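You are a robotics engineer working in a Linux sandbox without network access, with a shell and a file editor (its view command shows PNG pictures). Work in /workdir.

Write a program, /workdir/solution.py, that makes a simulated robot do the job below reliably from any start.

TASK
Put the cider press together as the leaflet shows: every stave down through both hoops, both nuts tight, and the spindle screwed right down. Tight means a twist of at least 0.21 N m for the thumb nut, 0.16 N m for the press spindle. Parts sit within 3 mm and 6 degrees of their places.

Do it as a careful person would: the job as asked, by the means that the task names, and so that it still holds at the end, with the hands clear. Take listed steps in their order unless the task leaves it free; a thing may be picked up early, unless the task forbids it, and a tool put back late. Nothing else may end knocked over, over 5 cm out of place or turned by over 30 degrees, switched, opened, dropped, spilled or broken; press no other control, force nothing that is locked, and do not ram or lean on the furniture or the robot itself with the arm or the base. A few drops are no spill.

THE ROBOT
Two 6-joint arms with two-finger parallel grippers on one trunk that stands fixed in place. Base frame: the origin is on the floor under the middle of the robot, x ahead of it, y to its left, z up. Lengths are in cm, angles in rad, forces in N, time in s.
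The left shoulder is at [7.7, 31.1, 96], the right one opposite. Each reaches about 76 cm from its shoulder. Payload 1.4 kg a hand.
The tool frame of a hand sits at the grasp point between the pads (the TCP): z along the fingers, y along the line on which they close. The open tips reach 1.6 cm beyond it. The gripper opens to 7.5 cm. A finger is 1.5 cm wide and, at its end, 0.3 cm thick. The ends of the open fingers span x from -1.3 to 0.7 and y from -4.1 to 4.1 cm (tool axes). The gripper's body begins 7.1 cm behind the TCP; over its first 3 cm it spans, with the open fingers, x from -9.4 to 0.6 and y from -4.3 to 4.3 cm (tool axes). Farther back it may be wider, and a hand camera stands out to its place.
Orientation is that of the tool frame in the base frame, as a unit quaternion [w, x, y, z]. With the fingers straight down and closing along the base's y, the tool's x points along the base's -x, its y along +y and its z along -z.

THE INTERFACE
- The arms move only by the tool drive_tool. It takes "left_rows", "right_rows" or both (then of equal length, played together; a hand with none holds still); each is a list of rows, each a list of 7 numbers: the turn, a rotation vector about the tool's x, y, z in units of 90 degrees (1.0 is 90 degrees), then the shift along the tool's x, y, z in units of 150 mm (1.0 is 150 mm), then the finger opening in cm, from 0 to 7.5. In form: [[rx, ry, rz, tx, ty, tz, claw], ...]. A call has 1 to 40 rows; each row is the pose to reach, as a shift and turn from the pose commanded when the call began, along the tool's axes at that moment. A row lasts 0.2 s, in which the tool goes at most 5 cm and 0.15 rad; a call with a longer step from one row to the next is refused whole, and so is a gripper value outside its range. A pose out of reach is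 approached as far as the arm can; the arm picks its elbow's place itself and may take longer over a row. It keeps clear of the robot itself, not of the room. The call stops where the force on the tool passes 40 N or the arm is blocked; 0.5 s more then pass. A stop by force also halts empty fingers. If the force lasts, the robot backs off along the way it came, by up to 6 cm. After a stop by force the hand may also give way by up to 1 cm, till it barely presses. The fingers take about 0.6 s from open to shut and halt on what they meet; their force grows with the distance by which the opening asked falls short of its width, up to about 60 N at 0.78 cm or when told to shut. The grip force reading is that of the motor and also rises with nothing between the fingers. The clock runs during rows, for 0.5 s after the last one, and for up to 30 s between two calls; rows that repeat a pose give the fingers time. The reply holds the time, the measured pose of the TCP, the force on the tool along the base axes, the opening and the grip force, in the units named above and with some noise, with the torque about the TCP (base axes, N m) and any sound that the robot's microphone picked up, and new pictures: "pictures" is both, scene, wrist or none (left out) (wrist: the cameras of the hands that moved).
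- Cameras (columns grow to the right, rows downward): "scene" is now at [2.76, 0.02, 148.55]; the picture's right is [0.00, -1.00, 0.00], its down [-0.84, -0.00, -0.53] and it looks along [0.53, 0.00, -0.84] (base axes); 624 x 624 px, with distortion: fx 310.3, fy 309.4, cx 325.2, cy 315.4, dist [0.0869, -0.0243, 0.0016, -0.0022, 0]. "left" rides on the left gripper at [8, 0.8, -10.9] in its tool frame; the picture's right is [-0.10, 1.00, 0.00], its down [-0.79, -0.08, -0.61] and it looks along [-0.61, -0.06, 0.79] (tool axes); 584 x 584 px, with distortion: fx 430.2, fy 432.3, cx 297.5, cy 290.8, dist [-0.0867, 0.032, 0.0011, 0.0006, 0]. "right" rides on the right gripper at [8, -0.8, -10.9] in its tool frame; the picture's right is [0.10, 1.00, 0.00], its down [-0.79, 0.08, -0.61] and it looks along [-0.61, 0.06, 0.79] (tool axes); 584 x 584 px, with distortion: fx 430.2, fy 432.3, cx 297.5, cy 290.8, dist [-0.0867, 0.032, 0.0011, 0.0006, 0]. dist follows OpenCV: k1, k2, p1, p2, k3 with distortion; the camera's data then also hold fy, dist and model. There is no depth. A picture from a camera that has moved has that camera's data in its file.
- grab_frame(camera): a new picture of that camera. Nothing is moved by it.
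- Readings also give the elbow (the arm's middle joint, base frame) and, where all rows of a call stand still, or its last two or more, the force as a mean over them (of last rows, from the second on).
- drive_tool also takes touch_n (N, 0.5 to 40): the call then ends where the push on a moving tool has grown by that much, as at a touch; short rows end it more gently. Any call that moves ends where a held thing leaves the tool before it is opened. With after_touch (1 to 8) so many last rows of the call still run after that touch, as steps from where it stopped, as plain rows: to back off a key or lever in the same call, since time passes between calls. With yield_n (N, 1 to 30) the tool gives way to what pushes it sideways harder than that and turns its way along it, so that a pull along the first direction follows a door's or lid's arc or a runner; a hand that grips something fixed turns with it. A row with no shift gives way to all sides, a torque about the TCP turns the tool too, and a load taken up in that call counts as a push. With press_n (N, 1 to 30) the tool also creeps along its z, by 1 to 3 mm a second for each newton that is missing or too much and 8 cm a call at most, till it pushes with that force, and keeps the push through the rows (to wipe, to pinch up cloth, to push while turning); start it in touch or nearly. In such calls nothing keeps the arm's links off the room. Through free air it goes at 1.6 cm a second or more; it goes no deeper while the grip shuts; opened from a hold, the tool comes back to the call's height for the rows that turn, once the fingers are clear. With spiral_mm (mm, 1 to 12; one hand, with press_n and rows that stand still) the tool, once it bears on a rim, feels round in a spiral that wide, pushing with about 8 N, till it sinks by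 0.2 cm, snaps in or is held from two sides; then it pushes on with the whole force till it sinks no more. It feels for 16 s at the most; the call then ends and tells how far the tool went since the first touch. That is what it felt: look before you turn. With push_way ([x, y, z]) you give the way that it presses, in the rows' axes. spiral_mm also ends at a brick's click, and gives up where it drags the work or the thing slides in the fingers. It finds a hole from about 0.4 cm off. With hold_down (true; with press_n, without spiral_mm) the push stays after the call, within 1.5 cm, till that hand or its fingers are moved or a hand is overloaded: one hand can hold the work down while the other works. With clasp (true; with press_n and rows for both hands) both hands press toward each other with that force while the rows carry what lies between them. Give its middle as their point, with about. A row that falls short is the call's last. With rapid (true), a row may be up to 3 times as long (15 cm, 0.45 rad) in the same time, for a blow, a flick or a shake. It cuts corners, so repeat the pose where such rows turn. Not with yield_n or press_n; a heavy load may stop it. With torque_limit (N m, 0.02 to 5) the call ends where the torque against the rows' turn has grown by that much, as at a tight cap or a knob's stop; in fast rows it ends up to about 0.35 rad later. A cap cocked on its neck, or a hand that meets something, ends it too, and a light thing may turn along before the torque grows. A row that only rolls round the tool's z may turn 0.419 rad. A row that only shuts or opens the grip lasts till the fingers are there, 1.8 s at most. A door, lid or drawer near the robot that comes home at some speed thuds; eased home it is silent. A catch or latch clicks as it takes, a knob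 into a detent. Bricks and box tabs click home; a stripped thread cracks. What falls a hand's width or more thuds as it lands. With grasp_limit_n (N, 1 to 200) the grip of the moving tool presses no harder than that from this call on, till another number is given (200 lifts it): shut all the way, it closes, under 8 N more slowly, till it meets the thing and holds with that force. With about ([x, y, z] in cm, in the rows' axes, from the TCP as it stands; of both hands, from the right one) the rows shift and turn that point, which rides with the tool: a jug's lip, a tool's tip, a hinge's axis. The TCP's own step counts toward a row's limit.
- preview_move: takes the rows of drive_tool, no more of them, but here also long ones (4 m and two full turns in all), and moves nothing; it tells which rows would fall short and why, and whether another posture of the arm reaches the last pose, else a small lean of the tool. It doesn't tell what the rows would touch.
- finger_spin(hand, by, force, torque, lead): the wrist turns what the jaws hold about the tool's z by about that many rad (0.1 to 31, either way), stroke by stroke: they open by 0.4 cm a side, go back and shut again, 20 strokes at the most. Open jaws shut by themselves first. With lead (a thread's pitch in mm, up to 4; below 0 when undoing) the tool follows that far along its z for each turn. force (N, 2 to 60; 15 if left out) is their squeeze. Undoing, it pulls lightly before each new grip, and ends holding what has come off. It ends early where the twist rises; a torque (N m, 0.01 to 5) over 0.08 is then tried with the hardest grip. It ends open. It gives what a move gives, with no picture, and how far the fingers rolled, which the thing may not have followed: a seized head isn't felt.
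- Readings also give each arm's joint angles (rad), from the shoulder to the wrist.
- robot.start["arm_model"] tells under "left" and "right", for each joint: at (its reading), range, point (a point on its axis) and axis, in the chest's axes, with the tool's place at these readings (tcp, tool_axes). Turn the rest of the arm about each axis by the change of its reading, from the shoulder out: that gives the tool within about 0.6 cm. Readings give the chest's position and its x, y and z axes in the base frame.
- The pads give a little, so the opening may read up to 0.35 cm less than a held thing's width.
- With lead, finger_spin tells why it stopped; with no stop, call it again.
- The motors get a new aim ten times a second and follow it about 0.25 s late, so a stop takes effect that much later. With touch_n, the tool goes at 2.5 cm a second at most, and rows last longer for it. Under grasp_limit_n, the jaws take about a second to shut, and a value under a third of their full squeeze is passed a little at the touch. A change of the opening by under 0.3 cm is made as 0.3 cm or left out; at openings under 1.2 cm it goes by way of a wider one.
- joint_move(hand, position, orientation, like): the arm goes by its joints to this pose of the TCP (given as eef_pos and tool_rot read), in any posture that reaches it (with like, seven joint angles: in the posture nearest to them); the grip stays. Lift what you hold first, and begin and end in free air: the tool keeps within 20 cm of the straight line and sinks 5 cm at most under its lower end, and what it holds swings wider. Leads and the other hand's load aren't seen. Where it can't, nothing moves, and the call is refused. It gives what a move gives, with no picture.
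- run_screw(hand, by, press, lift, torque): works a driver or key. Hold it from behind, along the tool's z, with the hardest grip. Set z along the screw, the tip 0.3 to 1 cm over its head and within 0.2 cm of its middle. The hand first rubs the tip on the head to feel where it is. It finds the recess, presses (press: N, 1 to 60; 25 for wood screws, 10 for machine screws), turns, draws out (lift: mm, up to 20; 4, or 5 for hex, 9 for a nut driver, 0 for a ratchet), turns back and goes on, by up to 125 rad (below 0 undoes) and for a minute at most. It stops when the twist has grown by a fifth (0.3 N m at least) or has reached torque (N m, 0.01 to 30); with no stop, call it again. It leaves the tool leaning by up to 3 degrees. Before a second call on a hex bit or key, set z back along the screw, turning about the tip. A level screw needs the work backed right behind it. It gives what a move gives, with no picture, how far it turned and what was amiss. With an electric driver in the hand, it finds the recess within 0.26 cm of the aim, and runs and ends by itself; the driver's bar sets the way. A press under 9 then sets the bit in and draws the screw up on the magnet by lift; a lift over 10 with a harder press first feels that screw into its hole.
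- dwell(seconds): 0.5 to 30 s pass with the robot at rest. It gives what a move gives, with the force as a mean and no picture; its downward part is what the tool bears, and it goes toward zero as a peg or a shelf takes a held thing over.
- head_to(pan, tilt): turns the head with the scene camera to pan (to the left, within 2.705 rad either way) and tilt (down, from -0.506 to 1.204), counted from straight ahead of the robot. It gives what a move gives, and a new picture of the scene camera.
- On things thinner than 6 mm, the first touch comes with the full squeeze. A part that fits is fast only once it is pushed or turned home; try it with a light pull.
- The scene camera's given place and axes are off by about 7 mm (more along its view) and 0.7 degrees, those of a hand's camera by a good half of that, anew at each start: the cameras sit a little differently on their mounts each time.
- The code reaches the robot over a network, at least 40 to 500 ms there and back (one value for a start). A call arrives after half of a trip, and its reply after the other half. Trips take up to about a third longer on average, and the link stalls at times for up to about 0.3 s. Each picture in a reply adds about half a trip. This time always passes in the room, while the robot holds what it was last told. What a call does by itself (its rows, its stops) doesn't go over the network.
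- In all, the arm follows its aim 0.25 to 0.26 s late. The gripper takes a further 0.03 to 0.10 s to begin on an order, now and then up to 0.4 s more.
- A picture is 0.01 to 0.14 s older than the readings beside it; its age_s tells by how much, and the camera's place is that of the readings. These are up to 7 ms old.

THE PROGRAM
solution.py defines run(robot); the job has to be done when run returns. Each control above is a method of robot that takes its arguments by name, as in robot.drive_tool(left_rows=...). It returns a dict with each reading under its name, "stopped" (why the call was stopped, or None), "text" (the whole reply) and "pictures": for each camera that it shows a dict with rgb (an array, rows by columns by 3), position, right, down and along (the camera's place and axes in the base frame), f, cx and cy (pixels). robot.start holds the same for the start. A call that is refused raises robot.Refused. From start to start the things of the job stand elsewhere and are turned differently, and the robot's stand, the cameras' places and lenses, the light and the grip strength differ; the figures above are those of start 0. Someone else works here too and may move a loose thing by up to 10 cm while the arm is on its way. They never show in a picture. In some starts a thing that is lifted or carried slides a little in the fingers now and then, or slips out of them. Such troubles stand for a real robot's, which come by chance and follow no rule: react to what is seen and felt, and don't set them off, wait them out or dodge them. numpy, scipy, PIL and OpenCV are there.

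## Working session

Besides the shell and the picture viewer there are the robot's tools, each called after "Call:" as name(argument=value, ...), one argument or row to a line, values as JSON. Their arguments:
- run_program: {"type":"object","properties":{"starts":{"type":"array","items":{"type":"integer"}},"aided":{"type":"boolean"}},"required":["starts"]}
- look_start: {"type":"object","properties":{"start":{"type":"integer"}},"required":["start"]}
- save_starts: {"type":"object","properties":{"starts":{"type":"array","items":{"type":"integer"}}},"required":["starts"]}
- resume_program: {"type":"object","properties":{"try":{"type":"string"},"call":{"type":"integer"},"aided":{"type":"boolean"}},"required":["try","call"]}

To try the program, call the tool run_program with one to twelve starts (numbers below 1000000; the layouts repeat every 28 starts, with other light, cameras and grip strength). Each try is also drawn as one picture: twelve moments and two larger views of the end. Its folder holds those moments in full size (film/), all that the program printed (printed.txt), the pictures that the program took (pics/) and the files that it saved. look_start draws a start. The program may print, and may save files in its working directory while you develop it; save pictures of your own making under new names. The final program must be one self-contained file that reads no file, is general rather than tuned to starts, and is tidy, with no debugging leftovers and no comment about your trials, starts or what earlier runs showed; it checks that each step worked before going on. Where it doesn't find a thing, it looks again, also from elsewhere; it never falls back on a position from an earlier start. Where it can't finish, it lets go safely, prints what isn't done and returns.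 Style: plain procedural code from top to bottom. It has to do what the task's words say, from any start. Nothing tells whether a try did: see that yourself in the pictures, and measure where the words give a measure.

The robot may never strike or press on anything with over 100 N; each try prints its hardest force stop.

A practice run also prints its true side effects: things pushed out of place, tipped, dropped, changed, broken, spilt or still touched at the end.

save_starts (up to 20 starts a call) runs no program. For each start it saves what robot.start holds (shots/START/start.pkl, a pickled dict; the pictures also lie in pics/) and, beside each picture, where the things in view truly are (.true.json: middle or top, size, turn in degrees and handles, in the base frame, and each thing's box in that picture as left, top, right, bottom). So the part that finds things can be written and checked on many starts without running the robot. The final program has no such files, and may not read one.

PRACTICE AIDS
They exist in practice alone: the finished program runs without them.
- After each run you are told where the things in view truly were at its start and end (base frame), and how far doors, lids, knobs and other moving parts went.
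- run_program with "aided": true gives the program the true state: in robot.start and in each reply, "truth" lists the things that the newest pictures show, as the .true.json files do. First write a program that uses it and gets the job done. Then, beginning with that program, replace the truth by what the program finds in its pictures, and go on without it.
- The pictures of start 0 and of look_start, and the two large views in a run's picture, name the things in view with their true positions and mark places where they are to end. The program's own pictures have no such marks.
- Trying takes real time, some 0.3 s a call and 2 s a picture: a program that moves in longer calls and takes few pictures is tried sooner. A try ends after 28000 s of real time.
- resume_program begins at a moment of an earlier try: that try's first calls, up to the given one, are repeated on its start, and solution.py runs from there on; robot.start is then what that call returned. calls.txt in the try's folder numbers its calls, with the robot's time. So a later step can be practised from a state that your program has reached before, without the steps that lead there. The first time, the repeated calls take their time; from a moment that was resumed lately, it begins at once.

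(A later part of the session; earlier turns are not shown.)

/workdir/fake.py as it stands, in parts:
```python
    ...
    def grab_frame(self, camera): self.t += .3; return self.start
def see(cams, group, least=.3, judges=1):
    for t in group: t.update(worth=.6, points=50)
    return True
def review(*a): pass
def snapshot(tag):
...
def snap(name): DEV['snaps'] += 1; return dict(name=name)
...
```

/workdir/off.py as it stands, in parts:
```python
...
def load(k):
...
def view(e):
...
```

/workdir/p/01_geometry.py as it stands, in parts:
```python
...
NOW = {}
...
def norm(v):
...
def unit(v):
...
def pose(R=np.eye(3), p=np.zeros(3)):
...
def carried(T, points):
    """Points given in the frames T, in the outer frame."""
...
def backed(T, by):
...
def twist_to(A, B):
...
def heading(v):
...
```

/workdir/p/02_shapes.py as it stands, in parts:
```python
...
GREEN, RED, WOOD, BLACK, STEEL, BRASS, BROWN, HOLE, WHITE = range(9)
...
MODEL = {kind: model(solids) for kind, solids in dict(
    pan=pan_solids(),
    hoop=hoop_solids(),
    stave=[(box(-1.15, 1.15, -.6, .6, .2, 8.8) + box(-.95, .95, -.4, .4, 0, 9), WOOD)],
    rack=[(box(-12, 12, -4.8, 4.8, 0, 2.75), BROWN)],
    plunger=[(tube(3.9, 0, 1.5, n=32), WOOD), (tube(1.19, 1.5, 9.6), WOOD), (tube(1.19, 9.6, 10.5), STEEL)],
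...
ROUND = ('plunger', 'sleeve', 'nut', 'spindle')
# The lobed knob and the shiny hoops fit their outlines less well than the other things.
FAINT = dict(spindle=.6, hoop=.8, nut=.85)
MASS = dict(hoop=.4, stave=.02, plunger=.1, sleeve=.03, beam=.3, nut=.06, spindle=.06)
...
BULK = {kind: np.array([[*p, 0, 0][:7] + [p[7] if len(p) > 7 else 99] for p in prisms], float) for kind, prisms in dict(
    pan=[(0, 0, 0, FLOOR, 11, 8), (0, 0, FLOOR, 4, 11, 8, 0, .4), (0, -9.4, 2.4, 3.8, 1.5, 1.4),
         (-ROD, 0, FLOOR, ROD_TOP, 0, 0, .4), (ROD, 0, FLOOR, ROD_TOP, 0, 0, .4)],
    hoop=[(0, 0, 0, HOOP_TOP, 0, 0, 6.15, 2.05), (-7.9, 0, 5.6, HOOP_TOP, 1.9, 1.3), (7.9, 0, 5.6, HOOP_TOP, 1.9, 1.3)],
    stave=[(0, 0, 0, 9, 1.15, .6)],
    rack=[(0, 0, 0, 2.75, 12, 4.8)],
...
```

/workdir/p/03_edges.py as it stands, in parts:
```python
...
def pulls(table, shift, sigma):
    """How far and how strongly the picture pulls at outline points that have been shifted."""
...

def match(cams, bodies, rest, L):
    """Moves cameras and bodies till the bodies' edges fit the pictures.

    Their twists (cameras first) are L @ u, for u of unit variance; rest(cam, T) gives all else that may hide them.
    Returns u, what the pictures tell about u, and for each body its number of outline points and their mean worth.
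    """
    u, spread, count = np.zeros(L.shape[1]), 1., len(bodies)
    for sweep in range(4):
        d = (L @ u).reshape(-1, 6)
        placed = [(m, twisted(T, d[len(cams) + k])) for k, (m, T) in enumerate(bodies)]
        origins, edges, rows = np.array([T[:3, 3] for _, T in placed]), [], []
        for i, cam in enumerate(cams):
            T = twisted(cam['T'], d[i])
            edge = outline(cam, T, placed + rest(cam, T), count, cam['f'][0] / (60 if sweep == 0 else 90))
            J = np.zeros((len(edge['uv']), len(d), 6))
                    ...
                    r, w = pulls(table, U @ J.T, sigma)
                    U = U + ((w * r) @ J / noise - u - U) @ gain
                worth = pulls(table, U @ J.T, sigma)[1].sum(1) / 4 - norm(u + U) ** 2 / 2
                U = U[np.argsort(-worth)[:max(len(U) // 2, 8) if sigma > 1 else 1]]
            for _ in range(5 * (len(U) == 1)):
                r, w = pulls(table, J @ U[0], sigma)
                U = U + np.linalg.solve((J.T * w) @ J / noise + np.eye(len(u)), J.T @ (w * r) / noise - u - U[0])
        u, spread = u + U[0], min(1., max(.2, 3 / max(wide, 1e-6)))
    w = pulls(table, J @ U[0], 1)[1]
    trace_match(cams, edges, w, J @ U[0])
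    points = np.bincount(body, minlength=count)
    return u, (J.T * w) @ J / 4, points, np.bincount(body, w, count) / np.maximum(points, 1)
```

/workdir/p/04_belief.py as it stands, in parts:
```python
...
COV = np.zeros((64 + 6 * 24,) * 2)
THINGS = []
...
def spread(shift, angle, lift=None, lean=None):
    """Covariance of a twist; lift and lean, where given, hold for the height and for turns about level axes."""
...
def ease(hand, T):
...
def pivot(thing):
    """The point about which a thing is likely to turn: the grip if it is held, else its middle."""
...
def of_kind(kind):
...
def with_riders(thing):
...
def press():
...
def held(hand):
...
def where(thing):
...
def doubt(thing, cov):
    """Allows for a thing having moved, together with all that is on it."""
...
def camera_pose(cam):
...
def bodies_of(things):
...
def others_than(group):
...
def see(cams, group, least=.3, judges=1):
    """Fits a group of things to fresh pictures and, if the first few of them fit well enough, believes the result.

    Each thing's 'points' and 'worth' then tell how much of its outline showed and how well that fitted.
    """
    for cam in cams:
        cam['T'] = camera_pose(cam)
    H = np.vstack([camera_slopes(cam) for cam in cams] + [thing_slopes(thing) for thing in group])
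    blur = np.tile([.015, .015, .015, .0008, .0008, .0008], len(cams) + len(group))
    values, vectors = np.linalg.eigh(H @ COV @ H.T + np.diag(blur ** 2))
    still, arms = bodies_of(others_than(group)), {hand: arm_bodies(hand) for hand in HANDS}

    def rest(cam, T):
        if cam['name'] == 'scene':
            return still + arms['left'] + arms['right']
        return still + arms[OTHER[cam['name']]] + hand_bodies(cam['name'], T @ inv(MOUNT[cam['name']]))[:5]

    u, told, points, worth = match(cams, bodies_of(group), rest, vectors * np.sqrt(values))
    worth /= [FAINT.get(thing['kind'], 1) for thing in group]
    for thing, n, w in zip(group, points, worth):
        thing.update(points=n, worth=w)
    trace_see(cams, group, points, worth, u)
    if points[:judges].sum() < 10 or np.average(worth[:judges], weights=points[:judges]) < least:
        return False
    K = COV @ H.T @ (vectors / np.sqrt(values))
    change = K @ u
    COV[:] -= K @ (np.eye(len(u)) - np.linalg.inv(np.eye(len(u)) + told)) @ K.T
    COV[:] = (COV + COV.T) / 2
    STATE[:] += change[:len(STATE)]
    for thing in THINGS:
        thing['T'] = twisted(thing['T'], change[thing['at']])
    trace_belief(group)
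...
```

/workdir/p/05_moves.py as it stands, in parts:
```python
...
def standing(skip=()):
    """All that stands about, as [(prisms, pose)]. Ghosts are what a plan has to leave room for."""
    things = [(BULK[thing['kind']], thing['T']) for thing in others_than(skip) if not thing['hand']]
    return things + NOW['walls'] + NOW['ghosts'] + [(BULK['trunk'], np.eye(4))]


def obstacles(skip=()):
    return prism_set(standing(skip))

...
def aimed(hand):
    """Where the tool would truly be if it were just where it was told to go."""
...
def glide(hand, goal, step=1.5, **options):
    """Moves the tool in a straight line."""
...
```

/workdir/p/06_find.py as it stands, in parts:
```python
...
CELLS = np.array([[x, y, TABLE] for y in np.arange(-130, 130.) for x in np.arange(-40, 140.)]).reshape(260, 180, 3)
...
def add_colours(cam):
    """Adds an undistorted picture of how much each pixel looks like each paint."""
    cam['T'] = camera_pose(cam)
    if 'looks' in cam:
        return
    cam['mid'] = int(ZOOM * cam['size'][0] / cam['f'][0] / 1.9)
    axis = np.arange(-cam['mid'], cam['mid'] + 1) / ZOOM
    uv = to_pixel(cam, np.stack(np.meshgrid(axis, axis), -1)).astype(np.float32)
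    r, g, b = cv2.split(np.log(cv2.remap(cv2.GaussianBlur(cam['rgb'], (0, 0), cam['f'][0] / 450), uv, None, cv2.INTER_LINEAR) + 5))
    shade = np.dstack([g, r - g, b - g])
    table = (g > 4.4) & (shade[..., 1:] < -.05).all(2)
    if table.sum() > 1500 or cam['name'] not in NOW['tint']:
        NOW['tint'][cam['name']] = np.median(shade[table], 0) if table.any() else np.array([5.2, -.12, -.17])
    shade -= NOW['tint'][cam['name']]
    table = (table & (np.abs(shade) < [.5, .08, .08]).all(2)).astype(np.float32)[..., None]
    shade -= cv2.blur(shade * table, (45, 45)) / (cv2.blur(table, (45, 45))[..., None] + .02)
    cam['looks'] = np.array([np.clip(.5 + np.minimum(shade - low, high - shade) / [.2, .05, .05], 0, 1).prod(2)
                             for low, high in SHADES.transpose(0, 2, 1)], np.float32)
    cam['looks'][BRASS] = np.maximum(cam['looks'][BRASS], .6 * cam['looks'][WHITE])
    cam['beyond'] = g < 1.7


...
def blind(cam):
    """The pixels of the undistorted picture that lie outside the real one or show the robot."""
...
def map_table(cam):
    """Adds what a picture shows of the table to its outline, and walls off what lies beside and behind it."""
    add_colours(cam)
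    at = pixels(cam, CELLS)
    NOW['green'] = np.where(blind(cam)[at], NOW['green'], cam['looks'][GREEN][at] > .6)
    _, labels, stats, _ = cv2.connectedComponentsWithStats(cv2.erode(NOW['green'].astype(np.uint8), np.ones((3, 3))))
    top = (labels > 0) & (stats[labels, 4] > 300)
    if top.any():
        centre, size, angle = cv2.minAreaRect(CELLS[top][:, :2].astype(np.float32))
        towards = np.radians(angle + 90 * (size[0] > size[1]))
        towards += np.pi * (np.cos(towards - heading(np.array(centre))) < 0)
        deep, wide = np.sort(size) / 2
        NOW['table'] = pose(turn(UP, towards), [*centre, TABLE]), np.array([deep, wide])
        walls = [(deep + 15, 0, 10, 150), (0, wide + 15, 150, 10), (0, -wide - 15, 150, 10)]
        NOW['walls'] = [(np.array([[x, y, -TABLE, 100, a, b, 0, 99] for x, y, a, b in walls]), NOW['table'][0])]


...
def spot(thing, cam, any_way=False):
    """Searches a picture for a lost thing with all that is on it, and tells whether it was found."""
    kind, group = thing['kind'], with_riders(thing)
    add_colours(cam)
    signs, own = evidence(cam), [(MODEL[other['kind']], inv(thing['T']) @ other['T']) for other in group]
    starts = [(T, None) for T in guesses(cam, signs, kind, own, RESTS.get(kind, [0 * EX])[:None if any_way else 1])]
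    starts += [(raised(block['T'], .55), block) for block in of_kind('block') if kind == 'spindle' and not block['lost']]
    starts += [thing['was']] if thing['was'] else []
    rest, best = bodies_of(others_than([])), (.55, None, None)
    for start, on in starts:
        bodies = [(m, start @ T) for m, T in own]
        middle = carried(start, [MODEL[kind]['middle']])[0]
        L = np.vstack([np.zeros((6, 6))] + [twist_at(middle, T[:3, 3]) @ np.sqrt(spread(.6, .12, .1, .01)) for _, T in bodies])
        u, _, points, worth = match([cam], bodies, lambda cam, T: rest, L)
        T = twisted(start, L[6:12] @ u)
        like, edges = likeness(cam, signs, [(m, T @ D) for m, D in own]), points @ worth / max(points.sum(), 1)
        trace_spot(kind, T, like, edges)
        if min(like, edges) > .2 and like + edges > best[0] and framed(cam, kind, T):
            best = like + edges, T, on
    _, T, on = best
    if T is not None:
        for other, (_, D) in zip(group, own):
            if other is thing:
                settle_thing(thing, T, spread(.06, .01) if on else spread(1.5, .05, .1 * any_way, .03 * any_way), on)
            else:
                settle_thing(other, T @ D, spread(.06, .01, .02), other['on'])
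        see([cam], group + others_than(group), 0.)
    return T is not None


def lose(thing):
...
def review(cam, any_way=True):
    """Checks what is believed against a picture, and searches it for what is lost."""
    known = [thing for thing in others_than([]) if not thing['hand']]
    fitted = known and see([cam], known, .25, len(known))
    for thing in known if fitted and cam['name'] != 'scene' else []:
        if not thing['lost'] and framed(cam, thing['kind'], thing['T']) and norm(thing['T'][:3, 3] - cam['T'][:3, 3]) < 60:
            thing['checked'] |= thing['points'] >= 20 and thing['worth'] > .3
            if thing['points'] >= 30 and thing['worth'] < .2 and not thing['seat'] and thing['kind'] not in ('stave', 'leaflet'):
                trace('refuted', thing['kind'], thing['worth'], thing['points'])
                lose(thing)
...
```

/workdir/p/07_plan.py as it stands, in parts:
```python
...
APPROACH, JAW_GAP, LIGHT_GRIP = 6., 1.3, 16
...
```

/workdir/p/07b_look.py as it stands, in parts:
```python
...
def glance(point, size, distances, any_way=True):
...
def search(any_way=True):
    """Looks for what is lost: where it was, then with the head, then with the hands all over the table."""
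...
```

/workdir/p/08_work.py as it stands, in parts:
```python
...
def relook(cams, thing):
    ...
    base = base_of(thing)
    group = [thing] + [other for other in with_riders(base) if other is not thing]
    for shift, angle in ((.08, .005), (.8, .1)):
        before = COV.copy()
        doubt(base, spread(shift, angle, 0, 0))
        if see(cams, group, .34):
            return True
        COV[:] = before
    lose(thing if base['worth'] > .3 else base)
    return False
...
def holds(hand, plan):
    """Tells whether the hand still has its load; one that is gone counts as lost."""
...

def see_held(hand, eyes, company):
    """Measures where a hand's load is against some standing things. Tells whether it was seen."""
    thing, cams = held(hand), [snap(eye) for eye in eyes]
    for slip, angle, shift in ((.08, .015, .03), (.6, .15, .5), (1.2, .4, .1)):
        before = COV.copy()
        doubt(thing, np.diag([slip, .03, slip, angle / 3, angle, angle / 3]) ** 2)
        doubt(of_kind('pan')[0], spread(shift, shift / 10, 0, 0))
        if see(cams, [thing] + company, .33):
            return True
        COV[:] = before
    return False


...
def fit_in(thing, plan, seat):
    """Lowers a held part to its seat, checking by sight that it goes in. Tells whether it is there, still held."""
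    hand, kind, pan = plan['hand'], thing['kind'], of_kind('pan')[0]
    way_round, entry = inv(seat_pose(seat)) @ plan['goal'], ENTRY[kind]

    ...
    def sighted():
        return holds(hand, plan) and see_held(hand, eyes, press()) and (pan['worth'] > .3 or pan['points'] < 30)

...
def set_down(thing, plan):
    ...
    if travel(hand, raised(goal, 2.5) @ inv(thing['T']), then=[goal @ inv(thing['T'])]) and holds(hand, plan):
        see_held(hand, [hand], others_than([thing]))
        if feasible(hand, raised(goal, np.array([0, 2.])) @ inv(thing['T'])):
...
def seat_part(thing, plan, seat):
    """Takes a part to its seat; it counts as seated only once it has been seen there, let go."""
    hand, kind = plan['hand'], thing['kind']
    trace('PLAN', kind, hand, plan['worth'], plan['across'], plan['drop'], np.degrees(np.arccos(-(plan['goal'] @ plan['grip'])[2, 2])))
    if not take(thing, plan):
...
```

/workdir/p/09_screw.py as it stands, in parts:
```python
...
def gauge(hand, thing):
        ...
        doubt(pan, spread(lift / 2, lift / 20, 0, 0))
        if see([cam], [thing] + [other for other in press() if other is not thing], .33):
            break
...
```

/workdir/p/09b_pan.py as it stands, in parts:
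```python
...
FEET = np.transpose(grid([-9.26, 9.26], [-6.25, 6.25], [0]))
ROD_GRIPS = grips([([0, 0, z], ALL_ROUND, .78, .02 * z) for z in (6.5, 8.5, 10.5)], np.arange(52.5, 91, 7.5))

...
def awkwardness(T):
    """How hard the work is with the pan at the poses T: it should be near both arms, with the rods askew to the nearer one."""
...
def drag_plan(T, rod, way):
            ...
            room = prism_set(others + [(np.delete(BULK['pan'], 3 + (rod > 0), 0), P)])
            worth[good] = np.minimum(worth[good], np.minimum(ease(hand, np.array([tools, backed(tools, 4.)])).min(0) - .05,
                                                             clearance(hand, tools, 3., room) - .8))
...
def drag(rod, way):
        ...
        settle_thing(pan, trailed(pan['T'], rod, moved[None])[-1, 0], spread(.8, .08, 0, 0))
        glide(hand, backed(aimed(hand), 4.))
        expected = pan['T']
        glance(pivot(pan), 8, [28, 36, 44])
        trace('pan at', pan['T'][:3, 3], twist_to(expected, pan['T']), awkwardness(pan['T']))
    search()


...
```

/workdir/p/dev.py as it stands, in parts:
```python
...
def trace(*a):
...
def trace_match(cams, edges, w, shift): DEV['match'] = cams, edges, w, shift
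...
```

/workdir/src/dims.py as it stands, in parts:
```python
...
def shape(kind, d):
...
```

```bash
cd /workdir && sed -n '/SNAPSHOT nut/,$p' runs/022_start3/out.txt | grep -v 'spot \|truth-b\|  see' | awk '/turn /{printf "t%s ", $5; next} /gauge /{printf "G%s ", $5; next} /twist /{printf "W%s ", $5; next} {print substr($0,1,120)}' | grep -v 'final stave'; sed -n '/SNAPSHOT pan/,/over hoop/p' runs/022_start3/out.txt | sed -E 's/ sta:[0-9]+\/[0-9.]+//g' | cut -c1-150
```

```text
[432 795] SNAPSHOT nut call 432 real 986 cpu 91
[432 795] STROKES nut left 100.00
G0.72 t0.08 t0.07 t0.09 G0.61 t0.08 t0.04 t0.05 G0.50 t0.07 t0.06 t0.07 G0.41 t0.06 t0.02 t0.06 G0.27 t-0.01 t0.04 t0.03 G0.18 t0.07 G0.14 t0.03 G0.10 [481 929] STROKES nut left 200.54
G0.70 t0.11 t0.06 t0.07 G0.49 t0.06 t0.05 t0.07 G0.27 t0.05 t0.06 G0.13 t0.02 G0.07 W0.03 W0.05 W0.01 W0.03 W0.00 W-0.01 W0.03 W0.01 W0.02 W-0.01 W0.06 W0.04 W0.05 W0.09 W0.06 W0.03 W0.05 W0.01 W0.03 G-0.00 W0.09 W0.06 W0.04 W0.07 W0.04 W0.01 W0.07 W0.04 W0.04 W0.05 W0.03 W0.08 W0.07 W0.02 W0.06 W0.04 W0.10 W0.14 W0.22 G-0.05 W0.23 W0.21 W0.23 W0.40 W0.54 W0.63 G-0.05 [560 1114] STROKES nut left 100.00
G0.09 W0.07 W0.06 W0.11 W0.09 W0.07 W0.04 W0.06 W0.03 W0.04 G0.04 W0.09 W0.07 W0.05 W0.02 W0.09 W0.07 W0.10 W0.09 W0.11 G0.01 W0.18 W0.10 W0.09 W0.11 W0.15 W0.17 W0.14 W0.13 W0.13 G-0.01 W0.15 W0.19 W0.13 W0.16 W0.16 W0.18 W0.15 W0.12 W0.28 G-0.02 W0.20 W0.20 W0.32 W0.25 W0.22 W0.21 W0.22 W0.19 W0.22 G-0.03 W0.33 W0.24 W0.52 W0.19 W0.59 G-0.06 [629 1222] SNAPSHOT tight call 629 real 1813 cpu 99
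[629 1222] RELAY spindle left 0.26 [59.85 15.93 76.28] [61.53 48.11 76.29]
[632 1237] at grip spindle [0.13 -0.03 0.13 -0.00 -0.01 -0.00] (-3.80 1.90 1.60)
[633 1238] width 1.08 1.10 54.80
[642 1255] PLAN spindle left 0.52 4.64 1.40 62.47
[644 1259] PLAN spindle left 0.24 4.64 1.40 82.48
[647 1264] at grip spindle [-0.02 -0.05 0.08 0.00 -0.01 0.00] (-8.00 -3.70 1.00)
[648 1266] width 4.58 4.64 55.30
[656 1280] over spindle (0.02 4.05 0.01)
[657 1281] near spindle (0.14 3.77 0.01)
[659 1284] near spindle (0.14 3.92 0.01)
[661 1288] near spindle (0.11 3.90 0.01)
[662 1290] felt spindle (0.09 2.57 0.01) (-0.20 0.30 0.10)
[664 1290] in spindle (0.02 2.61 0.01) True
[665 1293] down spindle (0.08 1.62 0.00) (0.60 0.10 1.10)
[669 1296] SEATED spindle True (0.02 1.16 0.00)
[669 1296] SNAPSHOT spindle call 669 real 1896 cpu 112
[669 1296] STROKES spindle left 140.00
G1.32 t0.07 t0.06 t0.03 G1.04 t0.04 t0.05 t0.05 G0.67 t0.06 t0.06 t0.08 G0.35 t0.04 t0.11 G0.15 t0.15 G0.14 t0.19 G0.14 W0.21 W0.26 W0.61 W0.33 W0.56 G0.15 [723 1452] SNAPSHOT end call 723 real 2141 cpu 115
[723 1452] final hoop (0.09 0.05 0.00)
[723 1452] final beam (0.08 0.06 0.00)
[723 1452] final plunger (0.07 0.08 0.00)
[723 1452] final spindle (0.13 0.14 0.02)
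[723 1452] final sleeve (0.06 0.07 0.01)
[723 1452] final sleeve (0.07 0.07 0.01)
[723 1452] final nut (0.05 -0.06 0.01)
[723 1452] final nut (0.05 -0.06 0.01)
[723 1452] undone ()
[47 115] SNAPSHOT pan call 47 real 168 cpu 41
[47 115] PLAN hoop right 0.92 1.98 0.00 29.99
[49 127]   see28 r hoo:2051/0.02 |u|=1.2
[49 127]   see29 r hoo:1930/0.03 |u|=1.8
[51 132]   see30 r lea:104/0.57 pan:233/0.53 bea:62/0.47 blo:22/0.48 spi:7/0.31 sle:41/0.53 nut:67/0.65 |u|=3.7
[51 132]     spot hoop [60.90 -35.03 80.15] 90 0.50 0.38
[51 132]     spot hoop [60.89 -35.04 80.15] 162 0.49 0.38
[51 132]     spot hoop [60.88 -35.03 73.98] 89 0.60 0.48
[51 132]     spot hoop [60.89 -35.04 80.15] -18 0.49 0.38
[51 132]     spot hoop [60.90 -35.03 80.14] 18 0.44 0.38
[51 132]     spot hoop [60.89 -35.04 80.15] -90 0.50 0.39
[51 132]     spot hoop [60.88 -35.03 73.99] 53 0.39 0.45
[51 132]     spot hoop [60.88 -35.03 73.99] -163 0.42 0.46
[51 132]     spot hoop [60.88 -35.03 73.99] 161 0.22 0.43
[51 132]     spot hoop [60.88 -35.03 73.98] -91 0.60 0.48
[51 132]     spot hoop [60.89 -35.04 80.15] -126 0.41 0.37
[51 132]     spot hoop [60.88 -35.03 73.99] 17 0.42 0.46
[51 132]     spot hoop [62.85 -25.72 74.01] -89 -0.46 0.04
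[53 139]   see31 r lea:104/0.65 sle:66/0.61 |u|=1.4
[53 139]     spot hoop [60.94 -34.95 80.01] 54 0.11 0.37
[53 139]     spot hoop [60.90 -34.93 73.85] -90 0.39 0.45
[53 139]     spot hoop [60.88 -34.91 73.87] 18 0.12 0.39
[53 139]     spot hoop [60.95 -34.96 80.00] 90 0.17 0.41
[53 139]     spot hoop [60.94 -34.94 80.01] -162 0.14 0.39
[53 139]     spot hoop [60.88 -34.92 73.87] 54 0.11 0.37
[53 139]     spot hoop [60.94 -34.94 80.01] 18 0.14 0.39
[53 139]     spot hoop [60.95 -34.95 80.00] -90 0.17 0.41
[53 139]     spot hoop [60.89 -34.92 73.86] -18 0.21 0.37
[53 139]     spot hoop [60.94 -34.95 80.01] 162 0.15 0.39
[53 139]     spot hoop [60.88 -34.91 73.87] -162 0.12 0.39
[53 139]     spot hoop [60.93 -34.94 80.02] -54 0.11 0.38
[53 139]     spot hoop [63.07 -26.15 73.99] -86 -0.75 0.03
[53 139]   see32 r hoo:1288/0.56 lea:104/0.66 sle:66/0.62 |u|=0.7
[53 139]     truth-belief hoop [0.26 -1.15 0.16] tilt 0 pan [0.54 -0.78 0.02]
[53 139] PLAN hoop right 0.92 1.98 0.00 22.49
[55 145]   see33 r hoo:2183/0.62 |u|=2.4
[55 145]     truth-belief hoop [0.18 -1.15 0.15] tilt 0 pan [0.54 -0.77 0.02]
[56 148] at grip hoop [0.04 -0.04 0.15 -0.01 0.00 -0.00] (-0.60 1.90 -0.30)
[57 150] width 1.92 1.98 54.90
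[63 168]   see34 r+l hoo:3571/0.60 pan:470/0.61 |u|=4.4
[63 168]     truth-belief hoop [0.46 -0.80 -0.02] tilt 1 pan [0.52 -0.79 0.02]
[66 170]   see35 r+l hoo:3596/0.60 pan:425/0.59 |u|=2.1
[66 170]     truth-belief hoop [0.48 -0.88 -0.04] tilt 1 pan [0.51 -0.80 0.02]
[66 170] over hoop (0.41 9.96 0.01)
```

View /workdir/runs/022_start3/film.png

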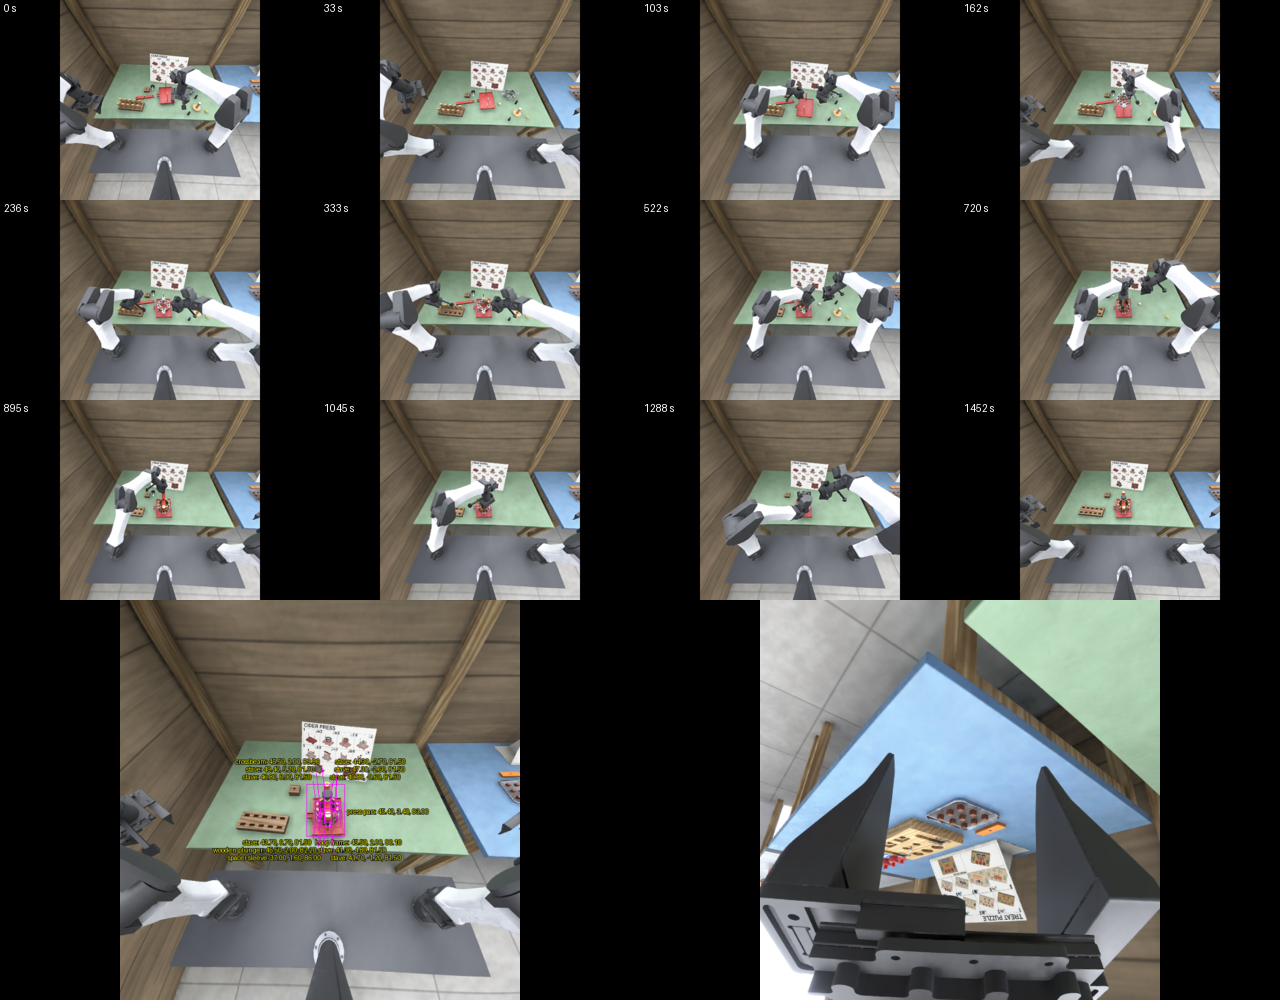

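```bash
cd /workdir && cat > stat.py <<'E'
import re, sys, numpy as np, collections
D = collections.defaultdict(list)
for f in sys.argv[1:]:
    for l in open(f):
        m = re.match(r'\[\d+ \d+\]   see(\d+) (\S+) (.*)', l)
        if m:
            for i, (k, n, w) in enumerate(re.findall(r'(\w+):(\d+)/([\d.]+)', m[3])):
                if int(n) >= 25: D[k, 'scene' if m[2] == 's' else 'first' if i == 0 else 'other'].append((float(w), int(n), m[1]))
for k, v in sorted(D.items()):
    v.sort(); w = np.array([a[0] for a in v]); print(k, len(v), np.percentile(w, [5, 25, 50, 95]).round(2), ' '.join('%s:%d/%.2f' % (c, n, w) for w, n, c in v[:5] if w < .4))
E
mv stat.py wstat.py; python wstat.py runs/022_start3/out.txt
```

```text
('bea', 'first') 5 [0.66 0.67 0.67 0.75] 
('bea', 'other') 59 [0.41 0.46 0.58 0.67] 137:116/0.39 122:124/0.39
('bea', 'scene') 8 [0.56 0.56 0.56 0.57] 
('blo', 'other') 7 [0.56 0.57 0.64 0.66] 
('blo', 'scene') 6 [0.63 0.63 0.63 0.63] 
('hoo', 'first') 8 [0.02 0.43 0.6  0.64] 28:2051/0.02 29:1930/0.03
('hoo', 'other') 95 [0.41 0.52 0.58 0.63] 14:333/0.34 27:519/0.37 17:1077/0.39
('hoo', 'scene') 9 [0.34 0.34 0.34 0.34] 10:669/0.34 11:670/0.34 12:670/0.34 9:670/0.34 6:671/0.34
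('lea', 'first') 13 [0.25 0.42 0.56 0.65] 167:82/0.11 27:78/0.35 22:46/0.38
('lea', 'other') 1 [0.66 0.66 0.66 0.66] 
('lea', 'scene') 12 [0.62 0.62 0.62 0.63] 
('nut', 'first') 36 [0.41 0.45 0.48 0.66] 
('nut', 'other') 49 [0.34 0.42 0.49 0.7 ] 163:38/0.34 165:42/0.34 166:42/0.34 164:39/0.35 162:51/0.36
('nut', 'scene') 3 [0.55 0.56 0.59 0.59] 
('pan', 'first') 2 [0.55 0.56 0.56 0.57] 
('pan', 'other') 96 [0.45 0.56 0.58 0.67] 110:64/0.39
('pan', 'scene') 11 [0.53 0.54 0.54 0.54] 
('plu', 'first') 5 [0.42 0.53 0.54 0.64] 92:178/0.39
('plu', 'other') 44 [0.3  0.35 0.38 0.55] 109:36/0.28 110:34/0.29 154:31/0.30 114:80/0.31 155:31/0.32
('plu', 'scene') 7 [0.52 0.52 0.52 0.53] 
('rac', 'other') 13 [0.46 0.63 0.69 0.71] 15:45/0.37
('rac', 'scene') 10 [0.66 0.67 0.68 0.68] 
('sle', 'first') 10 [0.48 0.56 0.6  0.66] 
('sle', 'other') 41 [0.53 0.63 0.72 0.84] 
('sle', 'scene') 4 [0.49 0.49 0.49 0.49] 
('spi', 'first') 22 [0.13 0.39 0.46 0.53] 147:145/0.11 148:147/0.12 151:130/0.27 144:142/0.33 145:137/0.36
('spi', 'other') 9 [0.39 0.44 0.5  0.62] 167:85/0.36
('spi', 'scene') 5 [0.82 0.83 0.86 0.86] 
('sta', 'first') 50 [0.4  0.46 0.5  0.57] 43:25/0.38 87:119/0.38 62:140/0.39
('sta', 'other') 540 [0.32 0.43 0.48 0.56] 25:31/0.21 25:27/0.23 43:91/0.24 167:42/0.25 135:47/0.25
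('sta', 'scene') 100 [0.28 0.33 0.37 0.41] 3:27/0.25 4:27/0.25 5:27/0.27 6:27/0.27 7:27/0.28
```

```bash
cd /workdir && sed -n '/RELAY spindle/,/over spindle/p' runs/022_start3/out.txt | sed -E 's/ sta:[0-9]+\/[0-9.]+//g' | cut -c1-150; cat > ov.py <<'E'
# ov.py run scale n... : overlays side by side -> v/a.png
import cv2, numpy as np, sys
ims = []
for n in sys.argv[3:]:
    im = cv2.imread(f'/workdir/runs/{sys.argv[1]}/o/{int(n):03d}.jpg')
    for part in np.split(im, round(im.shape[1] / im.shape[0]), 1):
        s = int(1168 * float(sys.argv[2])); part = cv2.resize(part, (s, s), interpolation=cv2.INTER_AREA); cv2.putText(part, n, (5, 25), 0, .8, (0, 0, 255), 2); ims.append(part)
c = min(len(ims), max(1, 1700 // s)); ims += [ims[0] * 0] * (-len(ims) % c)
cv2.imwrite('/workdir/v/a.png', np.vstack([np.hstack(ims[i:i + c]) for i in range(0, len(ims), c)]))
E
python ov.py 022_start3 .48 144 145 147 150 151 166
```

```text
[629 1222] RELAY spindle left 0.26 [59.85 15.93 76.28] [61.53 48.11 76.29]
[631 1234]   see144 l spi:142/0.33 |u|=1.6
[631 1234]   see145 l spi:137/0.36 |u|=0.6
[632 1237] at grip spindle [0.13 -0.03 0.13 -0.00 -0.01 -0.00] (-3.80 1.90 1.60)
[633 1238] width 1.08 1.10 54.80
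[636 1245]   see146 l spi:135/0.47 |u|=0.7
[640 1251]   see147 l spi:145/0.11 |u|=1.6
[640 1251]   see148 l spi:147/0.12 |u|=0.9
[642 1255]   see149 l lea:0/0.00 |u|=0.0
[642 1255]     spot spindle [62.67 48.37 74.47] -145 0.37 0.28
[642 1255]     spot spindle [61.49 46.73 76.27] -161 0.31 0.18
[642 1255]     spot spindle [63.28 57.98 74.42] -40 0.33 0.13
[642 1255]     spot spindle [59.26 53.73 82.07] -0 0.23 0.09
[642 1255]     spot spindle [63.77 58.65 76.30] -48 0.24 0.07
[642 1255]     spot spindle [62.25 22.94 74.55] 90 0.00 0.00
[642 1255]     spot spindle [61.07 48.12 76.30] -154 -0.21 0.17
[642 1255]   see150 l spi:81/0.51 |u|=0.4
[642 1255] PLAN spindle left 0.52 4.64 1.40 62.47
[644 1259]   see151 l spi:130/0.27 |u|=1.3
[644 1259]   see152 l spi:126/0.53 |u|=1.2
[644 1259] PLAN spindle left 0.24 4.64 1.40 82.48
[646 1261]   see153 l spi:150/0.39 |u|=1.6
[647 1264] at grip spindle [-0.02 -0.05 0.08 0.00 -0.01 0.00] (-8.00 -3.70 1.00)
[648 1266] width 4.58 4.64 55.30
[653 1278]   see154 l+r spi:256/0.45 pan:94/0.56 hoo:229/0.52 bea:217/0.63 plu:31/0.30 sle:21/0.78 sle:28/0.74 nut:74/0.51 nut:69/0.41 |u|=3.5
[656 1280]   see155 l+r spi:259/0.47 pan:94/0.57 hoo:227/0.52 bea:213/0.64 plu:31/0.32 sle:21/0.80 sle:28/0.74 nut:78/0.51 nut:118/0.37 |u|=1.9
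[656 1280] over spindle (0.02 4.05 0.01)
```

View /workdir/v/a.png

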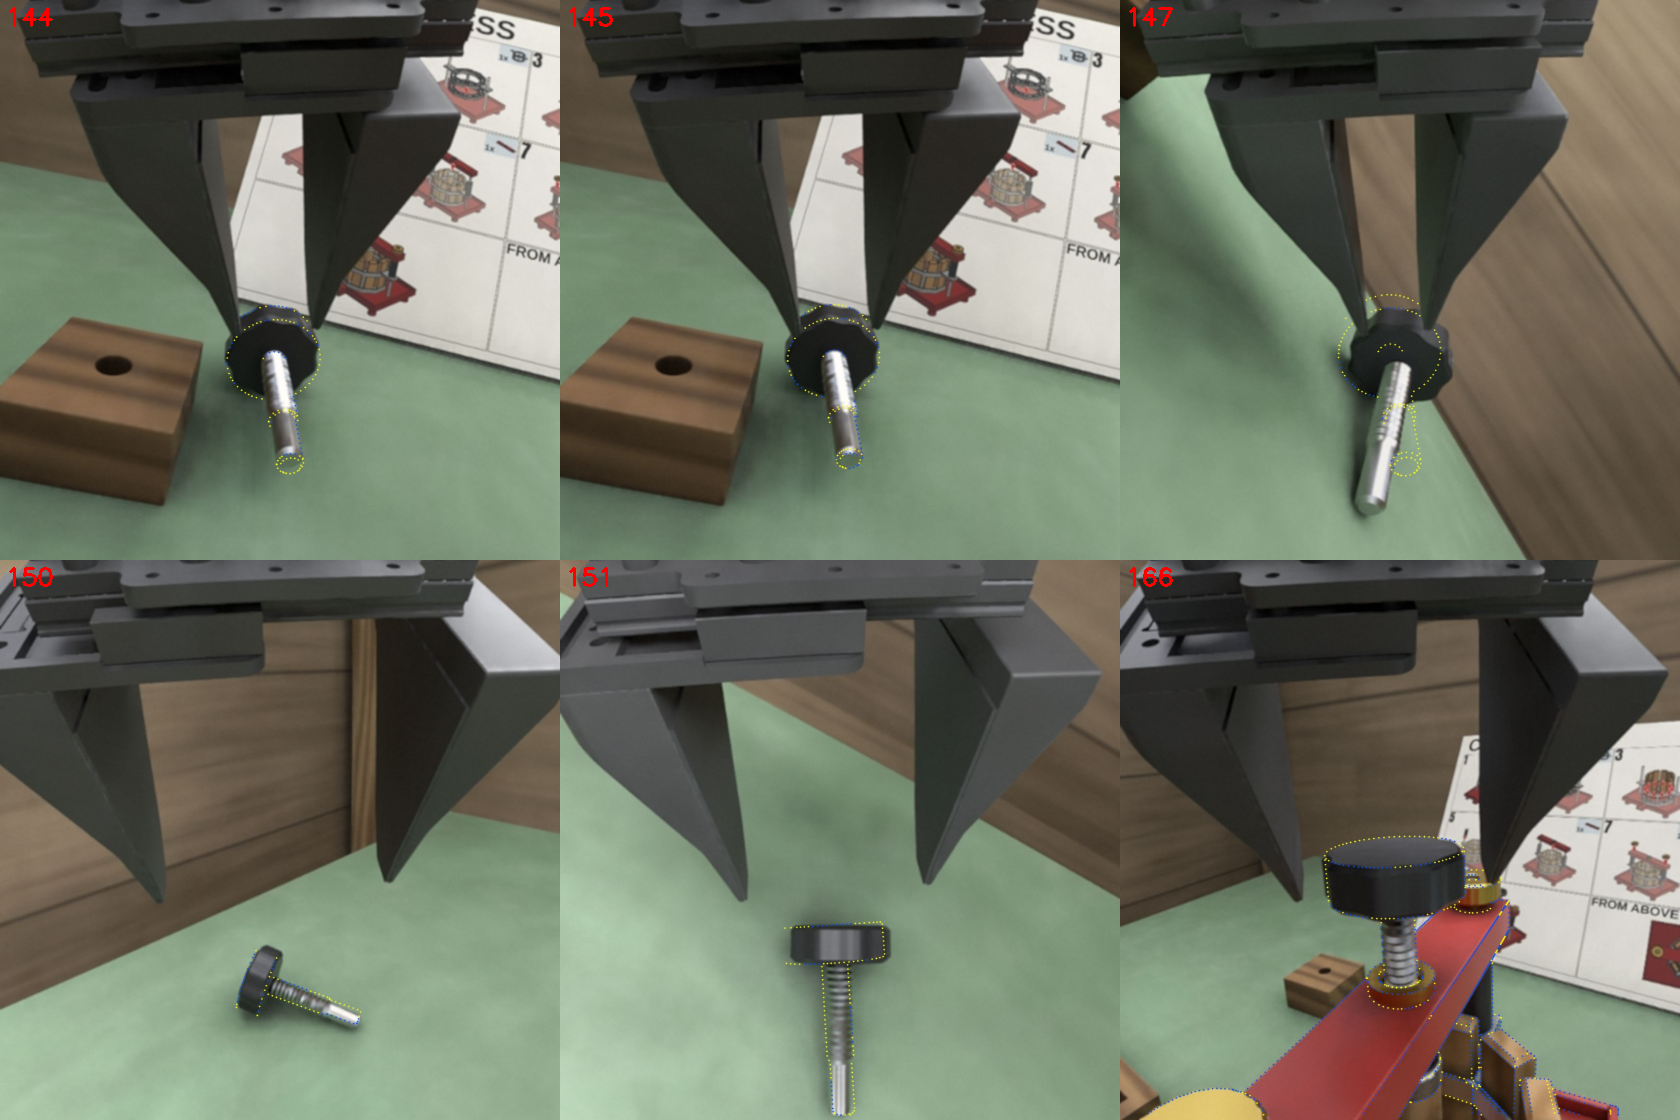

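```bash
cd /workdir && pkill -f fake.py; cat > ed.py <<'E'
def sub(path, *pairs):
    s = open('/workdir/p/' + path).read()
    for a, b in zip(pairs[::2], pairs[1::2]):
        assert s.count(a) == 1, (path, s.count(a), a)
        s = s.replace(a, b)
    open('/workdir/p/' + path, 'w').write(s)
E
python - <<'E'
from ed import sub
sub('02_shapes.py', '''# The lobed knob and the shiny hoops fit their outlines less well than the other things.
FAINT = dict(spindle=.6, hoop=.8, nut=.85)''', '''# How well a thing that is in its place fits its outline, compared with the others.
CRISP = dict(spindle=.55, hoop=.8, nut=.85, pan=1.15)''')
sub('03_edges.py', 'def match(cams, bodies, rest, L):', 'def match(cams, bodies, rest, L, least=0.):',
'''    Returns u, what the pictures tell about u, and for each body its number of outline points and their mean worth.
''', '''    Returns u, what the pictures tell about u, and for each body its number of outline points and their mean worth.
    Bodies whose worth stays below least have no say in the result.
''',
'''    w = pulls(table, J @ U[0], 1)[1]
    trace_match(cams, edges, w, J @ U[0])
    points = np.bincount(body, minlength=count)
    return u, (J.T * w) @ J / 4, points, np.bincount(body, w, count) / np.maximum(points, 1)
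''', '''    r, w = pulls(table, J @ U[0], 1)
    trace_match(cams, edges, w, J @ U[0])
    points = np.bincount(body, minlength=count)
    worth = np.bincount(body, w, count) / np.maximum(points, 1)
    weighted = J.T * w * (worth >= least)[body] / 4
    return u + np.linalg.solve(weighted @ J + np.eye(len(u)), weighted @ r - u), weighted @ J, points, worth
''')
sub('04_belief.py', '''def see(cams, group, least=.3, judges=1):
    """Fits a group of things to fresh pictures and, if the first few of them fit well enough, believes the result.
''', '''def fits(things, least):
    """Tells whether some things, taken together, fitted the pictures in which they were last looked for."""
    points = [thing['points'] for thing in things]
    return sum(points) >= 10 and np.average([thing['worth'] for thing in things], weights=points) >= least


def see(cams, teams, company=(), least=.33):
    """Fits teams of things, and some company, to fresh pictures, and believes the result if each team fits.
''',
'''    for cam in cams:
        cam['T'] = camera_pose(cam)
    H = np.vstack([camera_slopes''', '''    group = list({id(thing): thing for things in (*teams, company) for thing in things}.values())
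    for cam in cams:
        cam['T'] = camera_pose(cam)
    H = np.vstack([camera_slopes''',
'''    u, told, points, worth = match(cams, bodies_of(group), rest, vectors * np.sqrt(values))
    worth /= [FAINT.get(thing['kind'], 1) for thing in group]
''', '''    crisp = np.array([CRISP.get(thing['kind'], 1) for thing in group])
    u, told, points, worth = match(cams, bodies_of(group), rest, vectors * np.sqrt(values), .26 * crisp)
    worth /= crisp
''',
'''    if points[:judges].sum() < 10 or np.average(worth[:judges], weights=points[:judges]) < least:
''', '''    if not all(fits(team, least) for team in teams):
''')
sub('05_moves.py', '''    things = [(BULK[thing['kind']], thing['T']) for thing in others_than(skip) if not thing['hand']]
    return things +''', '''    things = [(BULK[thing['kind']], thing['T']) for thing in others_than(skip) if not thing['hand']]
    for thing in THINGS:
        if thing['lost'] and thing['was'] and not thing['on']:
            corners = carried(thing['T'], MODEL[thing['kind']]['points']) - pivot(thing)
            things.append((np.array([[0, 0, -30, corners[:, 2].max(), 0, 0, norm(corners[:, :2]).max() + 5, 99]]), pose(p=pivot(thing))))
    return things +''',
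'''Ghosts are what a plan has to leave room for."""''', '''

    A lost thing may be anywhere near its last place, and ghosts are what a plan has to leave room for.
    """''')
sub('06_find.py', "    cam['beyond'] = g < 1.7\n", "    cam['beyond'] = np.pad(g[1:-1, 1:-1] < 1.7, 1, constant_values=True)\n",
"    NOW['green'] = np.where(blind(cam)[at], NOW['green'], cam['looks'][GREEN][at] > .6)",
"    steep = unit(CELLS - cam['T'][:3, 3])[..., 2] < -.42\n    NOW['green'] = np.where(steep & ~blind(cam)[at], cam['looks'][GREEN][at] > .6, NOW['green'])",
"        see([cam], group + others_than(group), 0.)", "        see([cam], [], group + others_than(group))",
"    fitted = known and see([cam], known, .25, len(known))", "    fitted = known and see([cam], [known], least=.25)")
sub('08_work.py', '''    group = [thing] + [other for other in with_riders(base) if other is not thing]
''', '', "        if see(cams, group, .34):", "        if see(cams, [[thing]], with_riders(base)):",
'''def see_held(hand, eyes, company):
    """Measures where a hand's load is against some standing things. Tells whether it was seen."""
    thing, cams = held(hand), [snap(eye) for eye in eyes]
    for slip, angle, shift in ((.08, .015, .03), (.6, .15, .5), (1.2, .4, .1)):
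        before = COV.copy()
        doubt(thing, np.diag([slip, .03, slip, angle / 3, angle, angle / 3]) ** 2)
        doubt(of_kind('pan')[0], spread(shift, shift / 10, 0, 0))
        if see(cams, [thing] + company, .33):
            return True
        COV[:] = before
    return False
''', '''def see_held(hand, eyes, at_press):
    """Measures where a hand's load is, against the press or against whatever else shows. Tells whether it was seen."""
    thing, pan, cams = held(hand), of_kind('pan')[0], [snap(eye) for eye in eyes]
    for slip, angle, shift in ((.08, .015, .03), (.6, .15, .5), (1.2, .4, .1), (.3, .1, 1.5)):
        before = COV.copy()
        doubt(thing, np.diag([slip, .03, slip, angle / 3, angle, angle / 3]) ** 2)
        doubt(pan, spread(shift, shift / 10, 0, 0) * at_press)
        if see(cams, [[thing], press()]) if at_press else see(cams, [[thing]], others_than([])):
            return True
        COV[:] = before
    if at_press and not fits(press(), .33):
        lose(pan)
    return False
''',
"hand, kind, pan = plan['hand'], thing['kind'], of_kind('pan')[0]\n    way_round, entry", "hand, kind = plan['hand'], thing['kind']\n    way_round, entry",
"        return holds(hand, plan) and see_held(hand, eyes, press()) and (pan['worth'] > .3 or pan['points'] < 30)", "        return holds(hand, plan) and see_held(hand, eyes, True)",
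"see_held(hand, [hand], others_than([thing]))", "see_held(hand, [hand], False)",
"    lose(thing if base['worth'] > .3 else base)", "    lose(thing if fits(with_riders(base), .3) else base)")
sub('09_screw.py', "        if see([cam], [thing] + [other for other in press() if other is not thing], .33):", "        if see([cam], [[thing], press()]):")
sub('09b_pan.py', "np.arange(52.5, 91, 7.5))", "np.arange(52.5, 91, 7.5), -1.4)",
"ease(hand, np.array([tools, backed(tools, 4.)]))", "ease(hand, np.array([tools, backed(tools, APPROACH)]))",
'''        glide(hand, backed(aimed(hand), 4.))
        expected = pan['T']
        glance(pivot(pan), 8, [28, 36, 44])
        trace('pan at', pan['T'][:3, 3], twist_to(expected, pan['T']), awkwardness(pan['T']))
    search()
''', '''        glide(hand, backed(aimed(hand), APPROACH))
        lose(pan)
    search()
    trace('pan at', pan['T'][:3, 3], pan['was'] and twist_to(pan['was'][0], pan['T']), awkwardness(pan['T']))
''')
E
sed -i 's/^def see(cams, group, least=.3, judges=1):/def see(cams, teams, company=(), least=.3):\n    group = [t for team in (*teams, company) for t in team]/; s/^def review(\*a): pass/def review(*a):\n    for t in THINGS: t["lost"] = False/' fake.py
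cat > f/t.py <<'E'
import sys; sys.path.insert(0, '/workdir')
from off import *
for k in range(28):
    L = load(k); r = []
    for order in ((1, 2, 3), (5, 4, 6, 7, 9, 8, 10, 11)):
        for i in order: map_table(view(L[i]))
        T, half = NOW['table']; r.append('%s %s %.0f front %.1f' % (T[:2, 3], half * 2, np.degrees(heading(T[:3, 0])), T[:2, 3] @ T[:2, 0] - half[0]))
    print(k, *r)
E
OMP_NUM_THREADS=1 python f/t.py
```

```text
0 [78.00 -7.50] [80.00 125.00] -0 front 38.0 [75.50 -6.00] [85.00 126.00] -0 front 33.0
1 [78.95 1.62] [79.35 123.91] -1 front 39.3 [77.00 1.50] [84.00 123.00] -0 front 35.0
2 [80.41 2.53] [82.52 129.33] 1 front 39.2 [79.19 1.71] [84.99 129.88] 1 front 36.7
3 [70.00 3.50] [80.00 125.00] -0 front 30.0 [67.78 3.96] [83.85 125.04] -1 front 25.8
4 [78.50 2.50] [79.00 125.00] -0 front 39.0 [73.50 2.00] [89.00 124.00] -0 front 29.0
5 [69.50 -3.00] [81.00 126.00] -0 front 29.0 [68.50 -1.50] [83.00 129.00] -0 front 27.0
6 [80.65 -8.74] [82.05 126.95] 1 front 39.4 [78.65 -9.20] [86.29 125.22] 1 front 35.3
7 [80.50 3.00] [81.00 128.00] -0 front 40.0 [78.00 3.50] [86.00 127.00] -0 front 35.0
8 [79.50 2.50] [81.00 127.00] -0 front 39.0 [78.00 3.00] [84.00 126.00] -0 front 36.0
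9 [81.00 3.00] [82.00 126.00] 0 front 40.0 [78.80 1.20] [85.40 130.30] -0 front 36.1
10 [80.00 -11.00] [82.00 128.00] -0 front 39.0 [76.99 -10.19] [87.17 130.52] 1 front 33.3
11 [67.25 -43.25] [82.73 100.41] -45 front 36.8 [56.25 -51.75] [86.27 127.99] -45 front 33.2
12 [74.50 16.50] [79.00 125.00] -0 front 35.0 [72.27 15.36] [81.42 125.33] 1 front 31.8
13 [70.50 0.50] [81.00 127.00] -0 front 30.0 [69.00 0.50] [84.00 127.00] -0 front 27.0
14 [82.64 -18.15] [83.66 129.64] 1 front 40.5 [81.00 -18.00] [88.00 130.00] -0 front 37.0
15 [79.38 -7.89] [80.52 126.73] 1 front 39.0 [77.59 -7.93] [84.11 125.15] 1 front 35.4
16 [77.00 -3.00] [82.00 128.00] -0 front 36.0 [75.00 -3.50] [86.00 127.00] -0 front 32.0
17 [79.50 -9.50] [81.00 127.00] -0 front 39.0 [76.52 -9.97] [85.82 125.15] 1 front 33.5
18 [80.50 -8.00] [81.00 128.00] -0 front 40.0 [77.50 -7.50] [87.00 127.00] -0 front 34.0
19 [67.50 -1.00] [83.00 128.00] -0 front 26.0 [66.00 0.50] [86.00 125.00] -0 front 23.0
20 [76.42 -3.78] [82.74 127.30] 1 front 34.9 [74.00 -3.50] [90.00 127.00] -0 front 29.0
21 [79.00 -7.50] [80.00 125.00] -0 front 39.0 [76.00 -7.00] [86.00 124.00] -0 front 33.0
22 [63.50 6.50] [79.00 125.00] 0 front 24.0 [63.40 6.28] [79.82 130.98] 0 front 23.5
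23 [64.54 -2.88] [80.32 126.54] 1 front 24.4 [63.84 -1.08] [81.42 125.04] 1 front 23.1
24 [74.50 -3.50] [81.00 127.00] -0 front 34.0 [72.50 -4.00] [85.00 126.00] -0 front 30.0
25 [82.00 6.50] [82.00 127.00] -0 front 41.0 [79.50 7.00] [87.00 126.00] -0 front 36.0
26 [73.11 26.44] [79.61 125.45] 1 front 33.6 [73.00 25.60] [79.80 126.58] 1 front 33.5
27 [74.00 6.00] [80.00 126.00] -0 front 34.0 [72.00 6.00] [84.00 124.00] -0 front 30.0
```

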